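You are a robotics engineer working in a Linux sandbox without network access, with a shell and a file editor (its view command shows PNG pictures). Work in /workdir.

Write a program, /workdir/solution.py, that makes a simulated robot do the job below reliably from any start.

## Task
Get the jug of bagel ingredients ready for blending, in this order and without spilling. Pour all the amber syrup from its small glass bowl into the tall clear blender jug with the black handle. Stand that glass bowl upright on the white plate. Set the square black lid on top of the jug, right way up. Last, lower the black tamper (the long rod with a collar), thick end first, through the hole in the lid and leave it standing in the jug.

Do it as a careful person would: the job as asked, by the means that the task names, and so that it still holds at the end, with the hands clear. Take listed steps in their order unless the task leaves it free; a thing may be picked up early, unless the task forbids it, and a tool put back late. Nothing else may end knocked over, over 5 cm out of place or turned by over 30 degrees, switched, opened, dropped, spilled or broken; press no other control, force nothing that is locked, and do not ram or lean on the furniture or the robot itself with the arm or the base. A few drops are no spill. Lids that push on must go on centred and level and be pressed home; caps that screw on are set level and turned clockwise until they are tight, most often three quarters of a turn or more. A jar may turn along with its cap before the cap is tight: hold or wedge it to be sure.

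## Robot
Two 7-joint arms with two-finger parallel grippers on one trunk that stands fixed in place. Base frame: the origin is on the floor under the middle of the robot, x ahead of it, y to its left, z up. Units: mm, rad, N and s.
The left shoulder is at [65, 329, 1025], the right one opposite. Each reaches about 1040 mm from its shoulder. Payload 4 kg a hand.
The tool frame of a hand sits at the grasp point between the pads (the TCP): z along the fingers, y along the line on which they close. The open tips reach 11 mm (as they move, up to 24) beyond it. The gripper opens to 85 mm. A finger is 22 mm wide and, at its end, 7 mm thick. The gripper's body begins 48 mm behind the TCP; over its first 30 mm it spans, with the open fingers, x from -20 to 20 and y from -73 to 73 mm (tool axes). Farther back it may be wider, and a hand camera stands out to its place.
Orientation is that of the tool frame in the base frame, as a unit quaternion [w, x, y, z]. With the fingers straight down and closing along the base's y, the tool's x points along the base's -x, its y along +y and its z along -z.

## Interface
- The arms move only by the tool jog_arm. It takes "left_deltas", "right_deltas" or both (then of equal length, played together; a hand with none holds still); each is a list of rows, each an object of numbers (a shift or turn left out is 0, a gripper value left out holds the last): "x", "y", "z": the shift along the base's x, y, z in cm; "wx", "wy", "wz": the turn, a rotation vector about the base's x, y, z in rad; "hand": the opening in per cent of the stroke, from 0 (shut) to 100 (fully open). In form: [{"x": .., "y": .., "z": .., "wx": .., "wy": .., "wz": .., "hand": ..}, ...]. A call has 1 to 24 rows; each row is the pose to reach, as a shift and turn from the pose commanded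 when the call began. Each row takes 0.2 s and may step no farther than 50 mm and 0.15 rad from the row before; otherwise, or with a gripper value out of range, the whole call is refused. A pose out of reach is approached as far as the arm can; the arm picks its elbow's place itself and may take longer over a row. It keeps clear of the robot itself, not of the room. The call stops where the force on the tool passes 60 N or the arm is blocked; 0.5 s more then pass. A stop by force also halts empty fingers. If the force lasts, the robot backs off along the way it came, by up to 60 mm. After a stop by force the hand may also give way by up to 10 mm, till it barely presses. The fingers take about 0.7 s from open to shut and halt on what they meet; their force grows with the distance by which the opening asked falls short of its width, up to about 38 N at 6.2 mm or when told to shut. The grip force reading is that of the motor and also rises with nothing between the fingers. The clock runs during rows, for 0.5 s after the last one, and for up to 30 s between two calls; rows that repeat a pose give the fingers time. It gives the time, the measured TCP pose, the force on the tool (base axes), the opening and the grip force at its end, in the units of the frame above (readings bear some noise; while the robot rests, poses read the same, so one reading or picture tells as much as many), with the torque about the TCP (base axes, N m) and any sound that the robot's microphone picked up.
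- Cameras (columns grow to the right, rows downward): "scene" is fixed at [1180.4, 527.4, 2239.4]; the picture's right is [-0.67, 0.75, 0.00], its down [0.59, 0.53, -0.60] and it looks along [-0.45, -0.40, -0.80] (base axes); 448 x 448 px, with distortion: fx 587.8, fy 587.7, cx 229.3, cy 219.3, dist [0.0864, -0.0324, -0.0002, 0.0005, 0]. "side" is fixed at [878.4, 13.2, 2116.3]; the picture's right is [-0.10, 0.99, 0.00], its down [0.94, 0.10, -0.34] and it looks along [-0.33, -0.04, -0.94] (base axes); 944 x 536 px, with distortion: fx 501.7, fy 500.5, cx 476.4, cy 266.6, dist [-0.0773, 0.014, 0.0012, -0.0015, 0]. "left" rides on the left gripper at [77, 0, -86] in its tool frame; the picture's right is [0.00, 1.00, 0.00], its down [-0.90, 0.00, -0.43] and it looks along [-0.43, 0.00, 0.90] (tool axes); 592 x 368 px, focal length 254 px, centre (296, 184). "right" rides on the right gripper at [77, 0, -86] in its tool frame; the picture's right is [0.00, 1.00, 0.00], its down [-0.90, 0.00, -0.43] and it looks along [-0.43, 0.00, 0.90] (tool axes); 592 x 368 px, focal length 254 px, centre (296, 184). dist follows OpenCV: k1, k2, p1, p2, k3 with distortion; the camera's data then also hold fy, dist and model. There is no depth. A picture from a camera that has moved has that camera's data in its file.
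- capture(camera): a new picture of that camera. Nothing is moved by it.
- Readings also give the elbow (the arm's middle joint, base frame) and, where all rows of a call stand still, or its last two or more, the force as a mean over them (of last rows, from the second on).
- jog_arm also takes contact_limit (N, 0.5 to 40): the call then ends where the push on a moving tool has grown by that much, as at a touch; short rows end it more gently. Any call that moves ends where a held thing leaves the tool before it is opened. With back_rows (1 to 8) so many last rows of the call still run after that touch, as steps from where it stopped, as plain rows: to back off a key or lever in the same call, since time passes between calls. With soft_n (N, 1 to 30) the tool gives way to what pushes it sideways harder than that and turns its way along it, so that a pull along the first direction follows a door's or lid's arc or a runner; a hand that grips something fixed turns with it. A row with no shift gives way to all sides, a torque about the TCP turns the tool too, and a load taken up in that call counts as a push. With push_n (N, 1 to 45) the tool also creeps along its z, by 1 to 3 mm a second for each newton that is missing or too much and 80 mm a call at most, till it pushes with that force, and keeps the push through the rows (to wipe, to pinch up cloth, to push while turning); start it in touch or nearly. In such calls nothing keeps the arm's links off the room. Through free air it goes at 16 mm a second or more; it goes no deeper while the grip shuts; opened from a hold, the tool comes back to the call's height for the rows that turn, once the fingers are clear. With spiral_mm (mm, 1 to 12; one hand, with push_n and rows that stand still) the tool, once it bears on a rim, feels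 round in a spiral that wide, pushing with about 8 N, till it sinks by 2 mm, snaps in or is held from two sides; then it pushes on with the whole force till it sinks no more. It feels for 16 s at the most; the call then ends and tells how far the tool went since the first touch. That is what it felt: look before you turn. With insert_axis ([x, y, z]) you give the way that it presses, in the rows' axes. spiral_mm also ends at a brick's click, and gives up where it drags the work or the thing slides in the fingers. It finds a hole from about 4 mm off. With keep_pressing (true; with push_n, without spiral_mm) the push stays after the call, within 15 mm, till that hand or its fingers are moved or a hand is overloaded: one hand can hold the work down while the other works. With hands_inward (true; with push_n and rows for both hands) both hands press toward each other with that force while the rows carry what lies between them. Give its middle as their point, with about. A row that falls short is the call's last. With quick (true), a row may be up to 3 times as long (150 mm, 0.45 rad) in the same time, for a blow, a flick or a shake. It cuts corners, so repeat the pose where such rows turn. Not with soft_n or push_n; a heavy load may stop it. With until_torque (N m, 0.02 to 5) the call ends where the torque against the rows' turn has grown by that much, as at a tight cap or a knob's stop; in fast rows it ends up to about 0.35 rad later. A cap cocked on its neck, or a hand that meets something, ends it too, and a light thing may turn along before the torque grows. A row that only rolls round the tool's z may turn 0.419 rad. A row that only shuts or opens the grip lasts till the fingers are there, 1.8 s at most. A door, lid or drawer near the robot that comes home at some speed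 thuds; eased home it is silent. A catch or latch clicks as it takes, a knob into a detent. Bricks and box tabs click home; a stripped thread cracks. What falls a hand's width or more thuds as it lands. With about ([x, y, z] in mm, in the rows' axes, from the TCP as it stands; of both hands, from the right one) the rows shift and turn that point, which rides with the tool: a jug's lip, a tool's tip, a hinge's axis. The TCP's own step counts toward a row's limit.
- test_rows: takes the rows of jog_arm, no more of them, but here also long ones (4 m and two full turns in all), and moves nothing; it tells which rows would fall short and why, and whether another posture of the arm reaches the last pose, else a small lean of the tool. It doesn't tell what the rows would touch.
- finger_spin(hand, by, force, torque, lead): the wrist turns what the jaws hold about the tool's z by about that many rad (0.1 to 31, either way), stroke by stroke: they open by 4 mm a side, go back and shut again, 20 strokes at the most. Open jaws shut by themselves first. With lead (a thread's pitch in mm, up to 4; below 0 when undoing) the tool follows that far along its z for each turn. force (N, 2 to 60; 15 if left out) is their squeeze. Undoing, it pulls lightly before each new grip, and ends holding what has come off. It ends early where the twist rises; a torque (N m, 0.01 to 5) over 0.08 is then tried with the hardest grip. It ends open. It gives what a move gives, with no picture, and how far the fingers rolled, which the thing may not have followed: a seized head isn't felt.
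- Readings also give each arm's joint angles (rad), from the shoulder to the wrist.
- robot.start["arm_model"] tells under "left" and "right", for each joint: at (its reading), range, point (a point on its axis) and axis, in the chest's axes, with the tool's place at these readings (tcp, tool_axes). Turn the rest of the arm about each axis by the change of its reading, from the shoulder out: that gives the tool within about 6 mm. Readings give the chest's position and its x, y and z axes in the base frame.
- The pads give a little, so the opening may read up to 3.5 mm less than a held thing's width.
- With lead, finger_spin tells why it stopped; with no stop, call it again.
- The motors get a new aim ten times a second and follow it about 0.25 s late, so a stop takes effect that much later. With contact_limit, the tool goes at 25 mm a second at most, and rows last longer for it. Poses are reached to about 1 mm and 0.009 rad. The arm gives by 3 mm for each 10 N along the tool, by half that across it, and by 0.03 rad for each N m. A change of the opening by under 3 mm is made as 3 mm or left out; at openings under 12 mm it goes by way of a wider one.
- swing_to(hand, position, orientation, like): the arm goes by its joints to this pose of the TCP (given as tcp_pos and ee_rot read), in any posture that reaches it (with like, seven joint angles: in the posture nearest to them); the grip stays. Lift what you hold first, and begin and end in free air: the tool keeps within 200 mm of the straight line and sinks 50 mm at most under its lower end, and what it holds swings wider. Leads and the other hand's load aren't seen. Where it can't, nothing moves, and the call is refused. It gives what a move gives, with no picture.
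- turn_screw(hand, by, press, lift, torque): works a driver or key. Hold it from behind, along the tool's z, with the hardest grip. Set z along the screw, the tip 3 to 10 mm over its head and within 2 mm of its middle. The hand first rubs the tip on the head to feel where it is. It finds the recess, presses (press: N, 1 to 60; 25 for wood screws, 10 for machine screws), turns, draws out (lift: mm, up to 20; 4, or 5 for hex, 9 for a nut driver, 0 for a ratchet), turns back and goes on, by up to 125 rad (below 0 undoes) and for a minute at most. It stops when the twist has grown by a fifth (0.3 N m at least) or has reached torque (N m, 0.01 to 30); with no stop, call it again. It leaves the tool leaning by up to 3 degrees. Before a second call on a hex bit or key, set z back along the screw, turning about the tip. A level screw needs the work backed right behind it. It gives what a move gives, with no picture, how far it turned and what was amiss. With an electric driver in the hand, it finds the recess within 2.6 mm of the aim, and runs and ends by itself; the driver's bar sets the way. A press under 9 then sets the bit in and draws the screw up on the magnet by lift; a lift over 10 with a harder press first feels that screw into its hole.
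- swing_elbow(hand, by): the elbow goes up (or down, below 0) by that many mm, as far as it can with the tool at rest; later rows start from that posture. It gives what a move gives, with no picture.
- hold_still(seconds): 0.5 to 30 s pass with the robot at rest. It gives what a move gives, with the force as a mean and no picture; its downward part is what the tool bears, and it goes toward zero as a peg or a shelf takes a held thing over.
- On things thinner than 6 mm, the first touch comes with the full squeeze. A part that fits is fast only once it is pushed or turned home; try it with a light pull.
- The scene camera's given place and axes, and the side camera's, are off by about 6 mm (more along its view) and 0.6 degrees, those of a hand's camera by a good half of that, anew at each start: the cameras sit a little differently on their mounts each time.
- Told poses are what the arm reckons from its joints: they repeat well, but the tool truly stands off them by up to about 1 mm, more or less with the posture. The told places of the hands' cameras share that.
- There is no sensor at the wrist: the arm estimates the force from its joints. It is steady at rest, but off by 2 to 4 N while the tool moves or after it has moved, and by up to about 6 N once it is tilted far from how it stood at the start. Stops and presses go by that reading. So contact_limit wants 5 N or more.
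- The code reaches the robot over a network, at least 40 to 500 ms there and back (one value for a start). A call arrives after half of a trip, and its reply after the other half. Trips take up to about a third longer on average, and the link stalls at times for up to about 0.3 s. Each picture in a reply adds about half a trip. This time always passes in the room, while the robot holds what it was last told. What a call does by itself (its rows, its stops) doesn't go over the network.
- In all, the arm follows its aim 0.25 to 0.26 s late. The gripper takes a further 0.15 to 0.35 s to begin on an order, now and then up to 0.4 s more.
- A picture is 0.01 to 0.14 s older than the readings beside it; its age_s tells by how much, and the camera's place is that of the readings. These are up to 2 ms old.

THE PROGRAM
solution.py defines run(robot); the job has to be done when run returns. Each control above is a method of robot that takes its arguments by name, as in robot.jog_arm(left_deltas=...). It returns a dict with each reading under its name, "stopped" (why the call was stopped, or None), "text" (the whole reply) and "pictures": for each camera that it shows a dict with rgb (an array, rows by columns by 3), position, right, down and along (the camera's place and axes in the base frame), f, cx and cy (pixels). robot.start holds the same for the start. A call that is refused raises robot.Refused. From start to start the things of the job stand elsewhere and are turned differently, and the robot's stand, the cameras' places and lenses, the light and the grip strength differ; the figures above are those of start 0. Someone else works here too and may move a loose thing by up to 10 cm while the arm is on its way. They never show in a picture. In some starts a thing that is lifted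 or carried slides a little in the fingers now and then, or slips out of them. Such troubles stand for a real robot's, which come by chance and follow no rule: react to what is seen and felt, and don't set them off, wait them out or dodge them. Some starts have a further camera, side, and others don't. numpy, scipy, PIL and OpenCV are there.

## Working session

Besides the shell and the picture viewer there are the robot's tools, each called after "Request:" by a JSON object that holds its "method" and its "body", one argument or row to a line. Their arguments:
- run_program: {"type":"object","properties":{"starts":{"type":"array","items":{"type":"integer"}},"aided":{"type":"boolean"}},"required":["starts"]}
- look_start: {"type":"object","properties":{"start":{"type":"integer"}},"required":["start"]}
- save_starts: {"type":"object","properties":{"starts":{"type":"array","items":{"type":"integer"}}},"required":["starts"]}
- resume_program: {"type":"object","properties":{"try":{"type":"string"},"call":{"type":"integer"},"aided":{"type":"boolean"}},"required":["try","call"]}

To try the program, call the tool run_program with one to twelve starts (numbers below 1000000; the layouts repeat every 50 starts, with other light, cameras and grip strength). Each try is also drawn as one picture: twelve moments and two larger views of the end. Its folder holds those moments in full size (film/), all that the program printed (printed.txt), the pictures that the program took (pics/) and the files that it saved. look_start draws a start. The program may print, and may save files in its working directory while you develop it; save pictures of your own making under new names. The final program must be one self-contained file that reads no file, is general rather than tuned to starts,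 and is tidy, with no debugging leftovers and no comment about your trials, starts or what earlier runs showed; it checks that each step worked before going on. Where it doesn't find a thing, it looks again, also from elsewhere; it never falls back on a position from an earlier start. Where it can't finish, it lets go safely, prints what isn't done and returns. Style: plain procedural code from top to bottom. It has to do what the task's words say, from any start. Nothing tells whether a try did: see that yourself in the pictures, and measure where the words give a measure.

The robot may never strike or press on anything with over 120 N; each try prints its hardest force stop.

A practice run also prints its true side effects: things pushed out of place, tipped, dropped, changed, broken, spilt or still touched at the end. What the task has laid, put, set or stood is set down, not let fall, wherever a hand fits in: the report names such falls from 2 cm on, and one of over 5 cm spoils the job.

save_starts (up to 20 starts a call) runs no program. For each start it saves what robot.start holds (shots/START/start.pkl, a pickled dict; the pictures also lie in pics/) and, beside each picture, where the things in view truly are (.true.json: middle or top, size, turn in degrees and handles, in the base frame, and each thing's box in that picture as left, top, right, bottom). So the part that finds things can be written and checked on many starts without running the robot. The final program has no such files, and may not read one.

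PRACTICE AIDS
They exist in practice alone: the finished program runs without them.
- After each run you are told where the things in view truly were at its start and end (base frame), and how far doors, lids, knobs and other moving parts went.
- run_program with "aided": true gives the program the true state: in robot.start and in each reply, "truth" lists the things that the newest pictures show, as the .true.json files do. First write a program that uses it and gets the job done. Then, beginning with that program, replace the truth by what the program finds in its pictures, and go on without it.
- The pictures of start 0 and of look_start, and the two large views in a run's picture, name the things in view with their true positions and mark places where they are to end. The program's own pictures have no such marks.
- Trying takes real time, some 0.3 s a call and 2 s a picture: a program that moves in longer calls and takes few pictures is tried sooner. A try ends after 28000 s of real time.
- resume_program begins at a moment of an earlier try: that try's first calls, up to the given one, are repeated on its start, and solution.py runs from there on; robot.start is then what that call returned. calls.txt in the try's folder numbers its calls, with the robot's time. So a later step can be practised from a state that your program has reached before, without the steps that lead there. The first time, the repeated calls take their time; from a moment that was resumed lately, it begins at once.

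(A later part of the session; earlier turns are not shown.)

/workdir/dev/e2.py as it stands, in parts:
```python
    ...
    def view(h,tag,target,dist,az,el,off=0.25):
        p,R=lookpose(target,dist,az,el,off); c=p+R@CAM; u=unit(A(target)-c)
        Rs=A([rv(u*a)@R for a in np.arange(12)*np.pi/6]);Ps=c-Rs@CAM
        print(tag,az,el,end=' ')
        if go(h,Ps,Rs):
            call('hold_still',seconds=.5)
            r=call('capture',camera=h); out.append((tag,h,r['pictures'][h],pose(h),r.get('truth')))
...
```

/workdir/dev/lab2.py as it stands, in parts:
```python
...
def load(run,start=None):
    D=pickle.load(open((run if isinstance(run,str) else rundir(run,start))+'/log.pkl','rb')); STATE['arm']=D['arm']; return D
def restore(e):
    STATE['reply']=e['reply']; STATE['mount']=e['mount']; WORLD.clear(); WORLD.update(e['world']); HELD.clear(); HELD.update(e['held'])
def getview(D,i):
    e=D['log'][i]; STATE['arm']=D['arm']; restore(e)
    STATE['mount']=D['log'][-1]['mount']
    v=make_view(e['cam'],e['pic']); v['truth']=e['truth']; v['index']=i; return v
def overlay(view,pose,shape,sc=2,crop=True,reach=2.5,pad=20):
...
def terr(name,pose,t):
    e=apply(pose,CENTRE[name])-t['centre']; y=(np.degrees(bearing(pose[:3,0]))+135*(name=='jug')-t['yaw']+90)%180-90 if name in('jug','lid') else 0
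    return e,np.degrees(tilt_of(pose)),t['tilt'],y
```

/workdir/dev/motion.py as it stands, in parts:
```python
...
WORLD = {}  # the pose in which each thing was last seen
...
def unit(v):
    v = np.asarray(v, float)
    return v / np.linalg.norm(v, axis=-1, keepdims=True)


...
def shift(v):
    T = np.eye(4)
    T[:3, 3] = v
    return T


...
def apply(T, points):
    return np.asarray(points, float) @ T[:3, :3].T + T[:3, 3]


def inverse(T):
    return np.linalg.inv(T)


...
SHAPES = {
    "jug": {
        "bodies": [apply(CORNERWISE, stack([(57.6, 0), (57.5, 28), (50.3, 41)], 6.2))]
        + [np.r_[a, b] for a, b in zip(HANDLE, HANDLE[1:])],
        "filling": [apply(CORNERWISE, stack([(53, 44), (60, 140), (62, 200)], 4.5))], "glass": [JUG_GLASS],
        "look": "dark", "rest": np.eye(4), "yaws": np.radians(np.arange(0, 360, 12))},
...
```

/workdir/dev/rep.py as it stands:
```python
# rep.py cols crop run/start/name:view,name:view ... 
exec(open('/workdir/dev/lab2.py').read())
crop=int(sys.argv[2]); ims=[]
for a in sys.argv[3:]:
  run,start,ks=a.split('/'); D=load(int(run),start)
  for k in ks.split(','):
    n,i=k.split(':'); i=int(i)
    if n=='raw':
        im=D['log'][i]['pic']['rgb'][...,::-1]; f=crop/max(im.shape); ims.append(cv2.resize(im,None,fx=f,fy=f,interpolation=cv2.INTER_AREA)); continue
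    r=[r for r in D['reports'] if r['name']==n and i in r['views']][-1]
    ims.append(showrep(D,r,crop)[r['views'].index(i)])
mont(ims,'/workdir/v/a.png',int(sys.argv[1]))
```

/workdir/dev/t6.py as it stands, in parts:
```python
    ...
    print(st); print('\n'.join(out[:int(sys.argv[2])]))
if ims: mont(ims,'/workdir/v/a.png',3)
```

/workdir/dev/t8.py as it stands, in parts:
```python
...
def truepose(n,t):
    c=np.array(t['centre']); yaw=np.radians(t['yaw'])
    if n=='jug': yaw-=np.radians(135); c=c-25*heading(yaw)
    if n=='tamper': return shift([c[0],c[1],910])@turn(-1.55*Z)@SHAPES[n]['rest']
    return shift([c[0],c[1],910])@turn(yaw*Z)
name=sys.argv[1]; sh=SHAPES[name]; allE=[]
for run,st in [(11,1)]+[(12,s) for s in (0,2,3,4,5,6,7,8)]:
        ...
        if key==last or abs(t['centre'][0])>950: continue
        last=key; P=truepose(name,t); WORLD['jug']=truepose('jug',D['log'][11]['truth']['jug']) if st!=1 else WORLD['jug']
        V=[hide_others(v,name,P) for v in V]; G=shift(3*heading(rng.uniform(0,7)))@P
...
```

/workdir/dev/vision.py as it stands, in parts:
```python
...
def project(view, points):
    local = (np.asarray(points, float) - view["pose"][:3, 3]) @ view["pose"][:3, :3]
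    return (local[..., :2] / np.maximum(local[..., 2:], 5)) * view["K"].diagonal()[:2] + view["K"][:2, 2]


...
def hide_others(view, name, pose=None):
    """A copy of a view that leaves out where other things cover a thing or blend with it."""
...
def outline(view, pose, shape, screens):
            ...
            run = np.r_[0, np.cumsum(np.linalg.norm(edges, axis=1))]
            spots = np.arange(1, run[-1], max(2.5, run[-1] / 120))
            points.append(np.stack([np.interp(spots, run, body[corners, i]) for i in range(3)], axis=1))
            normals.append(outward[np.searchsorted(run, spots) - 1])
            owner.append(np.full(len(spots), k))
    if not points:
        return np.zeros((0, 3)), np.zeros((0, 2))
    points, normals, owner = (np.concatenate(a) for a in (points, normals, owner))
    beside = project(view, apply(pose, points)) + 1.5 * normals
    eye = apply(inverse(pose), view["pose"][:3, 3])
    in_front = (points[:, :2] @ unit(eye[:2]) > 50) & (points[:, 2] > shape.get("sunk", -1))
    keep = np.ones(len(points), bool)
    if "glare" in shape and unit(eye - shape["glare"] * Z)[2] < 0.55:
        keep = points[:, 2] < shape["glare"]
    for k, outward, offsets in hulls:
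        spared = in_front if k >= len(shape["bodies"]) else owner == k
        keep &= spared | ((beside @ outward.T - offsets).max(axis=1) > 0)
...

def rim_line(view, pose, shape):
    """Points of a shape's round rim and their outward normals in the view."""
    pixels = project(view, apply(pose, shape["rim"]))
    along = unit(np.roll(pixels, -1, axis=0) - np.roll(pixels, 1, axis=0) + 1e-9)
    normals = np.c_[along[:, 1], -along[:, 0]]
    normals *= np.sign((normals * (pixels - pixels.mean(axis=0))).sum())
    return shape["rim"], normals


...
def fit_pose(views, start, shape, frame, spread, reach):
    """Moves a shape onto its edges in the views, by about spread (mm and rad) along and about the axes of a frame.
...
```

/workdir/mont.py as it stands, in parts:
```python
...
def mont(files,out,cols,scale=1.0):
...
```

```bash
cd /workdir; sed -i "s/WORLD\['jug'\]=truepose('jug',D\['log'\]\[11\]\['truth'\]\['jug'\]) if st!=1 else WORLD\['jug'\]/WORLD['jug']=truepose('jug',D['log'][11]['truth']['jug'])/" dev/t8.py; python dev/t8.py jug;  python dev/t8.py plate
```

```text
1 3 1.1,-0.1 y0.2 0.77 | 11 0.8,-0.1 y0.2 0.85 | 24 2.2,-0.6 y0.6 0.88 | 25 2.2,-0.6 y0.6 0.91 | 37 2.7,-0.0 y0.5 0.91 | 38 2.6,0.0 y0.5 0.91 | 40 2.8,0.0 y0.6 0.91 | 41 2.7,-0.1 y0.6 0.91
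0 3 -0.4,0.6 y-0.4 0.79 | 11 -0.7,0.1 y-0.1 0.79 | 22 -0.4,1.2 y-1.0 0.94 | 23 -0.5,1.3 y-1.0 0.93 | 33 -1.0,1.4 y-1.0 0.95
2 3 -0.7,-1.2 y-1.1 0.76 | 11 -1.4,-1.3 y-0.9 0.82 | 12 -1.0,-1.9 y-0.1 0.74 | 14 -1.7,-1.2 y0.3 0.72 | 25 -0.6,-0.4 y-0.4 0.85 | 26 -0.7,-0.5 y-0.6 0.87 | 38 0.7,-0.9 y-0.0 0.85 | 39 0.7,-0.9 y-0.0 0.85
3 3 0.6,-0.3 y0.1 0.73 | 11 -0.1,-0.8 y-0.7 0.64 | 12 1.5,-1.0 y-1.0 0.69 | 14 -0.2,-1.1 y-0.7 0.58 | 15 1.7,-0.9 y-0.8 0.73 | 17 -0.2,-0.9 y-0.4 0.61 | 18 1.4,-0.8 y-1.4 0.73 | 20 -0.4,-0.8 y-0.2 0.69
4 3 1.3,-0.4 y0.9 0.77 | 11 -0.3,-1.8 y0.5 0.85 | 22 1.5,-0.1 y0.1 0.66 | 23 1.0,0.2 y1.5 0.59 | 25 -2.4,1.8 y0.0 0.00 | 26 1.0,-0.1 y1.3 0.59 | 28 1.3,0.4 y0.1 0.64 | 29 1.2,-0.0 y1.5 0.59
5 3 -0.4,0.1 y0.5 0.80 | 11 -2.0,-1.2 y1.0 0.94 | 22 -0.9,-0.4 y-0.1 0.70 | 26 -0.7,-0.5 y0.2 0.80 | 38 -0.9,-0.2 y0.6 0.71 | 39 0.2,-0.6 y1.5 0.67
6 3 -0.7,0.3 y-0.8 0.75 | 11 -0.3,-0.0 y1.1 0.65 | 12 0.2,0.4 y-1.2 0.72 | 14 -0.4,-0.6 y1.1 0.69 | 15 0.1,0.5 y-1.2 0.69 | 17 -0.2,-0.1 y0.7 0.67 | 20 -0.8,0.0 y0.0 0.71 | 22 -0.4,-0.1 y1.2 0.65
7 3 0.6,-0.7 y0.1 0.79 | 11 1.0,-1.3 y-0.0 0.89 | 22 1.3,-0.1 y-0.3 0.81 | 38 1.5,-0.1 y-0.5 0.89 | 48 1.8,-0.7 y-0.5 0.84 | 49 1.8,-0.6 y-0.5 0.85 | 51 1.8,-0.6 y-0.5 0.85 | 52 1.9,-0.6 y-0.5 0.85
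8 3 -0.0,0.1 y0.3 0.67 | 11 -1.4,-0.1 y1.4 0.97 | 24 0.6,0.3 y-0.5 0.76 | 25 0.7,0.4 y-0.5 0.76 | 35 2.7,-2.2 y3.4 0.33 | 36 0.3,0.5 y-0.1 0.75 | 40 2.2,-2.7 y-0.8 0.63 | 41 1.9,-2.4 y-0.7 0.64
[ 0.43 -0.4   0.06  0.72] [1.25 0.85 0.83 0.2 ] [0.   0.33 0.66]
1 3 1.6,-1.4 y0.0 0.92 | 16 -0.3,-2.6 y0.0 0.85 | 18 2.9,-2.2 y0.0 0.61
0 3 -0.6,-0.0 y0.0 0.98 | 16 -1.4,-1.5 y0.0 0.78 | 18 0.0,-1.9 y0.0 0.67
2 3 1.4,-0.3 y0.0 0.97 | 19 -0.7,-1.4 y0.0 0.78 | 21 -0.1,-2.0 y0.0 0.86
3 3 -0.8,0.5 y0.0 1.00
4 3 2.1,0.2 y0.0 0.99 | 16 -0.4,-2.5 y0.0 0.85 | 17 -0.5,-2.2 y0.0 0.85 | 18 1.8,-1.4 y0.0 0.72
5 3 0.3,0.5 y0.0 0.99 | 16 -0.5,-2.3 y0.0 0.95 | 18 1.3,-1.7 y0.0 0.62
6 3 1.7,1.1 y0.0 0.84
7 3 0.2,-2.3 y0.0 0.88 | 16 -0.9,-2.1 y0.0 0.90 | 17 -0.7,-2.2 y0.0 0.93 | 18 -0.5,-2.6 y0.0 0.84
8 3 -0.6,-1.9 y0.0 0.94 | 16 -0.5,-2.5 y0.0 0.72 | 17 -0.5,-2.4 y0.0 0.97 | 18 -0.0,-2.4 y0.0 0.87
[ 0.16 -1.51  0.    0.86] [1.09 1.09 0.   0.11] [0.61 0.63 0.79]
```

```bash
cd /workdir; cat > dev/t9.py <<'EOF'
exec(open('/workdir/dev/t8.py').read().split('name=sys.argv')[0])
ims=[]; sh=SHAPES['jug']
for a in sys.argv[1:]:
    st,i=a.split(':'); D=load(12,st); v=getview(D,int(i)); t=D['log'][11]['truth']['jug']; P=truepose('jug',t); WORLD['jug']=P
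    v=hide_others(v,'jug',P); T,share=fit_pose([v],P,sh,shift(P[:3,3]),REST,4)
    im=overlay(v,T,sh,4,370,pad=14); cv2.putText(im,'%s %.2f'%(a,share),(3,14),0,.5,(0,0,255),1); ims.append(im)
mont(ims,'/workdir/v/a.png',4)
EOF
python dev/t9.py 3:14 4:23 4:22 8:35 8:40 6:11 5:39 2:14
```

```text
(no output)
```

View /workdir/v/a.png

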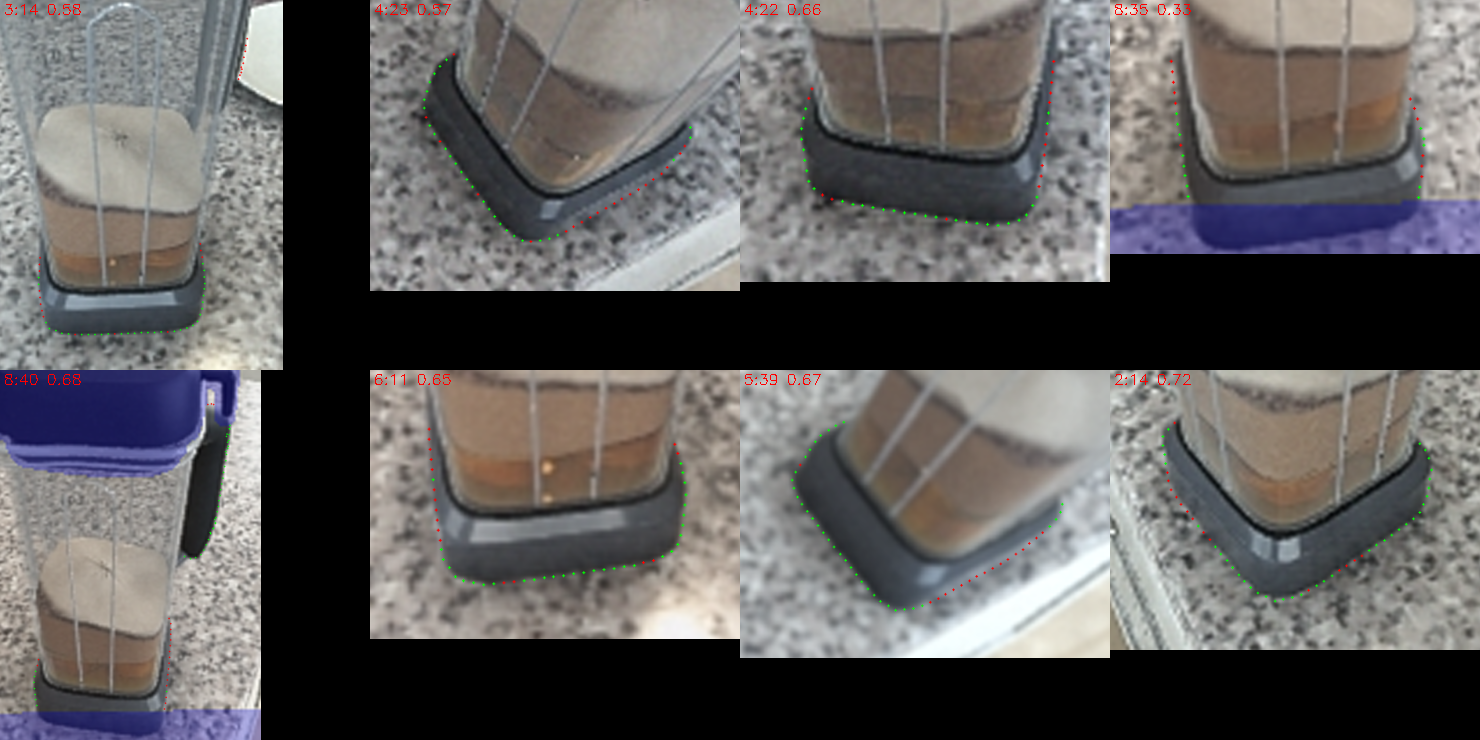

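```bash
cd /workdir; python - <<'EOF'
s=open('dev/vision.py').read()
a=s.index('    beside = project(view, apply(pose, points)) + 1.5 * normals'); b=s.index('def rim_line')
s=s[:a]+'''    pixels, eye = project(view, apply(pose, points)), apply(inverse(pose), view["pose"][:3, 3])
    keep = points[:, 2] > shape.get("sunk", -1)
    if "glare" in shape and unit(eye - shape["glare"] * Z)[2] < 0.55:
        keep &= points[:, 2] < shape["glare"]
    for k, outward, offsets in hulls:
        out_beside, out_within = (((pixels + s * normals) @ outward.T - offsets).max(axis=1) > 0 for s in (1.5, -5))
        if k < len(shape["bodies"]):
            keep &= out_beside | (owner == k)
        else:
            keep &= out_beside & out_within | (points[:, :2] @ unit(eye[:2]) > 76)
    return points[keep], normals[keep]


'''+s[b:]
open('dev/vision.py','w').write(s)
EOF
python dev/t8.py jug | cut -c1-170
cat > dev/t10.py <<'EOF'
exec(open('/workdir/dev/t8.py').read().split('name=sys.argv')[0])
sh=dict(SHAPES['lid'],sunk=24); SEAT=[4,4,4,.05,.05,.05]
for run,st in [(11,1)]+[(12,s) for s in (0,2,5,7,8)]:
    D=load(run,st); out=[]; T0=None; last=None
    for r in D['reports']:
        if r['kind']!='loose' or r['name']!='lid' or r['held'].get('name')=='lid': continue
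        V=[getview(D,i) for i in r['views']]; restore(r); t=V[0]['truth']['lid']
        key=np.round(V[0]['pose'][:3,3]/15).tolist()+[len(V)]
        if key==last: continue
        last=key
        if T0 is None:
            P=r['world']['lid']; V=[hide_others(v,'lid',P) for v in V]
            T0,share=fit_pose(V,P,sh,P,SEAT,12); T=T0
        else:
            V=[hide_others(v,'lid',T0) for v in V]; T,share=fit_pose(V,T0,sh,shift(T0[:3,3]),[3,3,F,F,F,.03],8)
        e=terr('lid',T,t); out.append('%s %s t%.1f/%d %.2f'%(r['views'],e[0].round(1),e[1],e[2],share))
    print(st,' | '.join(out[:4]).replace('  ',' '))
EOF
python dev/t10.py
```

```text
1 3 1.0,-0.2 y0.1 0.82 | 11 0.8,-0.2 y0.2 0.84 | 24 2.0,-0.6 y0.5 0.98 | 25 2.0,-0.6 y0.5 0.99 | 37 2.4,-0.0 y0.4 0.96 | 38 2.4,0.0 y0.4 0.97 | 40 2.5,0.0 y0.5 0.97 | 41 
0 3 -0.4,0.6 y-0.3 0.82 | 11 -0.4,-0.2 y0.1 0.88 | 22 -0.5,1.2 y-1.0 0.94 | 23 -0.5,1.3 y-1.0 0.92 | 33 -1.0,1.5 y-1.0 0.95
2 3 -0.6,-1.3 y-1.0 0.82 | 11 -1.4,-1.3 y-0.9 0.82 | 12 -1.0,-1.9 y-0.2 0.75 | 14 -2.1,-1.5 y1.2 0.69 | 25 -0.6,-0.4 y-0.3 0.91 | 26 -0.7,-0.4 y-0.6 0.94 | 38 0.8,-0.9 y0
3 3 1.2,-0.6 y0.0 0.78 | 11 -0.3,-0.7 y-0.8 0.78 | 12 2.6,-1.3 y-0.8 0.74 | 14 -0.5,-1.1 y-0.9 0.75 | 15 3.2,-1.1 y0.5 0.69 | 17 -0.4,-0.9 y-0.5 0.75 | 18 2.5,-0.8 y-0.9 
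4 3 1.0,-0.5 y1.0 0.76 | 11 -0.3,-1.8 y0.4 0.92 | 22 1.4,-0.2 y0.3 0.68 | 23 0.4,0.1 y1.3 0.59 | 25 -2.4,1.8 y0.0 0.00 | 26 0.3,-0.1 y1.4 0.56 | 28 1.4,0.4 y0.3 0.68 | 29
5 3 -0.6,0.0 y0.5 0.80 | 11 -2.0,-1.3 y1.1 0.94 | 22 -0.9,-0.4 y0.2 0.75 | 26 -0.8,-0.5 y0.3 0.90 | 38 -1.3,-0.2 y0.6 0.80 | 39 0.3,-0.6 y1.5 0.67
6 3 -0.7,0.2 y-0.7 0.75 | 11 -0.5,0.0 y1.2 0.72 | 12 0.8,0.3 y-1.2 0.73 | 14 -0.6,-0.6 y1.1 0.70 | 15 0.6,0.4 y-1.2 0.70 | 17 -0.3,-0.1 y0.7 0.72 | 20 -0.8,-0.0 y0.1 0.79
7 3 0.5,-0.7 y0.2 0.84 | 11 1.1,-1.5 y-0.2 0.96 | 22 1.1,-0.1 y-0.1 0.81 | 38 1.4,-0.1 y-0.4 0.89 | 48 1.7,-0.6 y-0.4 0.86 | 49 1.8,-0.6 y-0.5 0.87 | 51 1.8,-0.5 y-0.4 0.
8 3 -0.1,0.0 y0.4 0.74 | 11 -1.2,-0.1 y1.3 0.98 | 24 0.3,0.3 y-0.4 0.75 | 25 0.3,0.3 y-0.4 0.75 | 35 2.8,1.1 y0.0 0.00 | 36 0.5,0.6 y-0.1 0.84 | 40 2.4,-2.9 y-0.9 0.80 | 
[ 0.45 -0.41  0.07  0.75] [1.35 0.88 0.7  0.22] [0.   0.03 0.72]
1 [31, 32] [-0.2 -0.3 0.9] t3.2/3 0.89 | [37] [ 0.2 -0.5 0.9] t3.2/3 0.69 | [38, 39] [ 0.1 -0.6 0.9] t3.2/3 0.72 | [40] [ 0.2 -0.6 0.9] t3.2/3 0.68
0 [27, 28] [-1. -0.8 -0.1] t2.5/3 0.96 | [33] [-0.3 -0.9 -0.1] t2.5/3 0.60
2 [32, 33] [ 0. 0. -0.] t2.5/3 0.98 | [38] [ 0.6 -0.3 -0. ] t2.5/3 0.93 | [39, 40] [ 0.6 -0.4 -0. ] t2.5/3 0.93 | [41] [ 0.6 -0.3 -0. ] t2.5/3 0.93
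5 [32, 33] [-0.1 -0.5 -0.8] t3.3/3 0.89 | [38] [-0.4 -1.3 -0.8] t3.3/3 1.00 | [41, 42] [-0.1 -0.5 -0.8] t3.3/3 0.00
7 [42, 43] [-0.4 -0.6 -0.6] t2.4/3 0.90 | [48] [-0.5 -1. -0.6] t2.4/3 0.62 | [49, 50] [-0.4 -1. -0.6] t2.4/3 0.62 | [51] [-0.4 -1. -0.6] t2.4/3 0.62
8 [29, 30] [-0.4 0.2 -0.6] t0.8/2 0.80 | [35] [-0.7 -0.8 -0.6] t0.8/2 0.93 | [40] [-0.4 -1.1 -0.6] t0.8/2 0.85 | [41, 42] [-0.6 -0.9 -0.6] t0.8/2 0.82
```

```bash
cd /workdir; cat > dev/t11.py <<'EOF'
exec(open('/workdir/dev/t8.py').read().split('name=sys.argv')[0])
sh=SHAPES['jug']
for run,st,k in [(11,1,24),(12,0,22),(12,2,25),(12,4,22),(12,5,22),(12,7,22),(12,8,24)]:
    D=load(run,st); t=D['log'][11]['truth']['jug']; P=truepose('jug',t); V={}
    for i in (3,7,11,k):
        v=getview(D,i); restore(D['log'][max(i,8)]); V[i]=hide_others(v,'jug',P)
    o=''
    for ks in ([k],[3,7],[3,7,k],[11,k],[3,7,11,k]):
        T,share=fit_pose([V[i] for i in ks],P,sh,shift(P[:3,3]),REST,4); d=T[:3,3]-P[:3,3]; o+=' | %5.1f %5.1f y%4.1f'%(d[0],d[1],terr('jug',T,t)[3])
    print(st,o)
EOF
python dev/t11.py; python dev/rep.py 3 420 12/5/raw:41,raw:42,raw:26
```

```text
1  |   2.0  -0.6 y 0.5 |   1.0  -0.2 y 0.1 |   1.5  -0.3 y 0.3 |   1.2  -0.4 y 0.2 |   1.2  -0.3 y 0.2
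0  |  -0.5   1.2 y-1.0 |  -0.2   0.6 y-0.3 |  -0.4   0.9 y-0.5 |  -0.6   0.7 y-0.4 |  -0.5   0.7 y-0.4
2  |  -0.6  -0.4 y-0.3 |  -0.2  -1.4 y-0.7 |  -0.5  -0.9 y-0.5 |  -0.8  -0.4 y-0.5 |  -0.7  -0.8 y-0.7
4  |   1.4  -0.2 y 0.3 |   1.0  -0.5 y 1.0 |   1.3  -0.3 y 0.7 |   0.9  -0.4 y-0.5 |   0.9  -0.5 y-0.2
5  |  -0.9  -0.4 y 0.2 |  -0.6  -0.0 y 0.5 |  -0.8  -0.2 y 0.6 |  -1.4  -0.6 y 0.6 |  -1.0  -0.3 y 0.6
7  |   1.1  -0.1 y-0.1 |   0.6  -0.5 y 0.2 |   0.6  -0.2 y 0.3 |   0.7  -0.4 y 0.2 |   0.7  -0.4 y 0.2
8  |   0.2   0.3 y-0.3 |   0.1   0.2 y 0.4 |   0.2   0.2 y 0.3 |  -0.1   0.2 y 0.7 |   0.1   0.2 y 0.5
```

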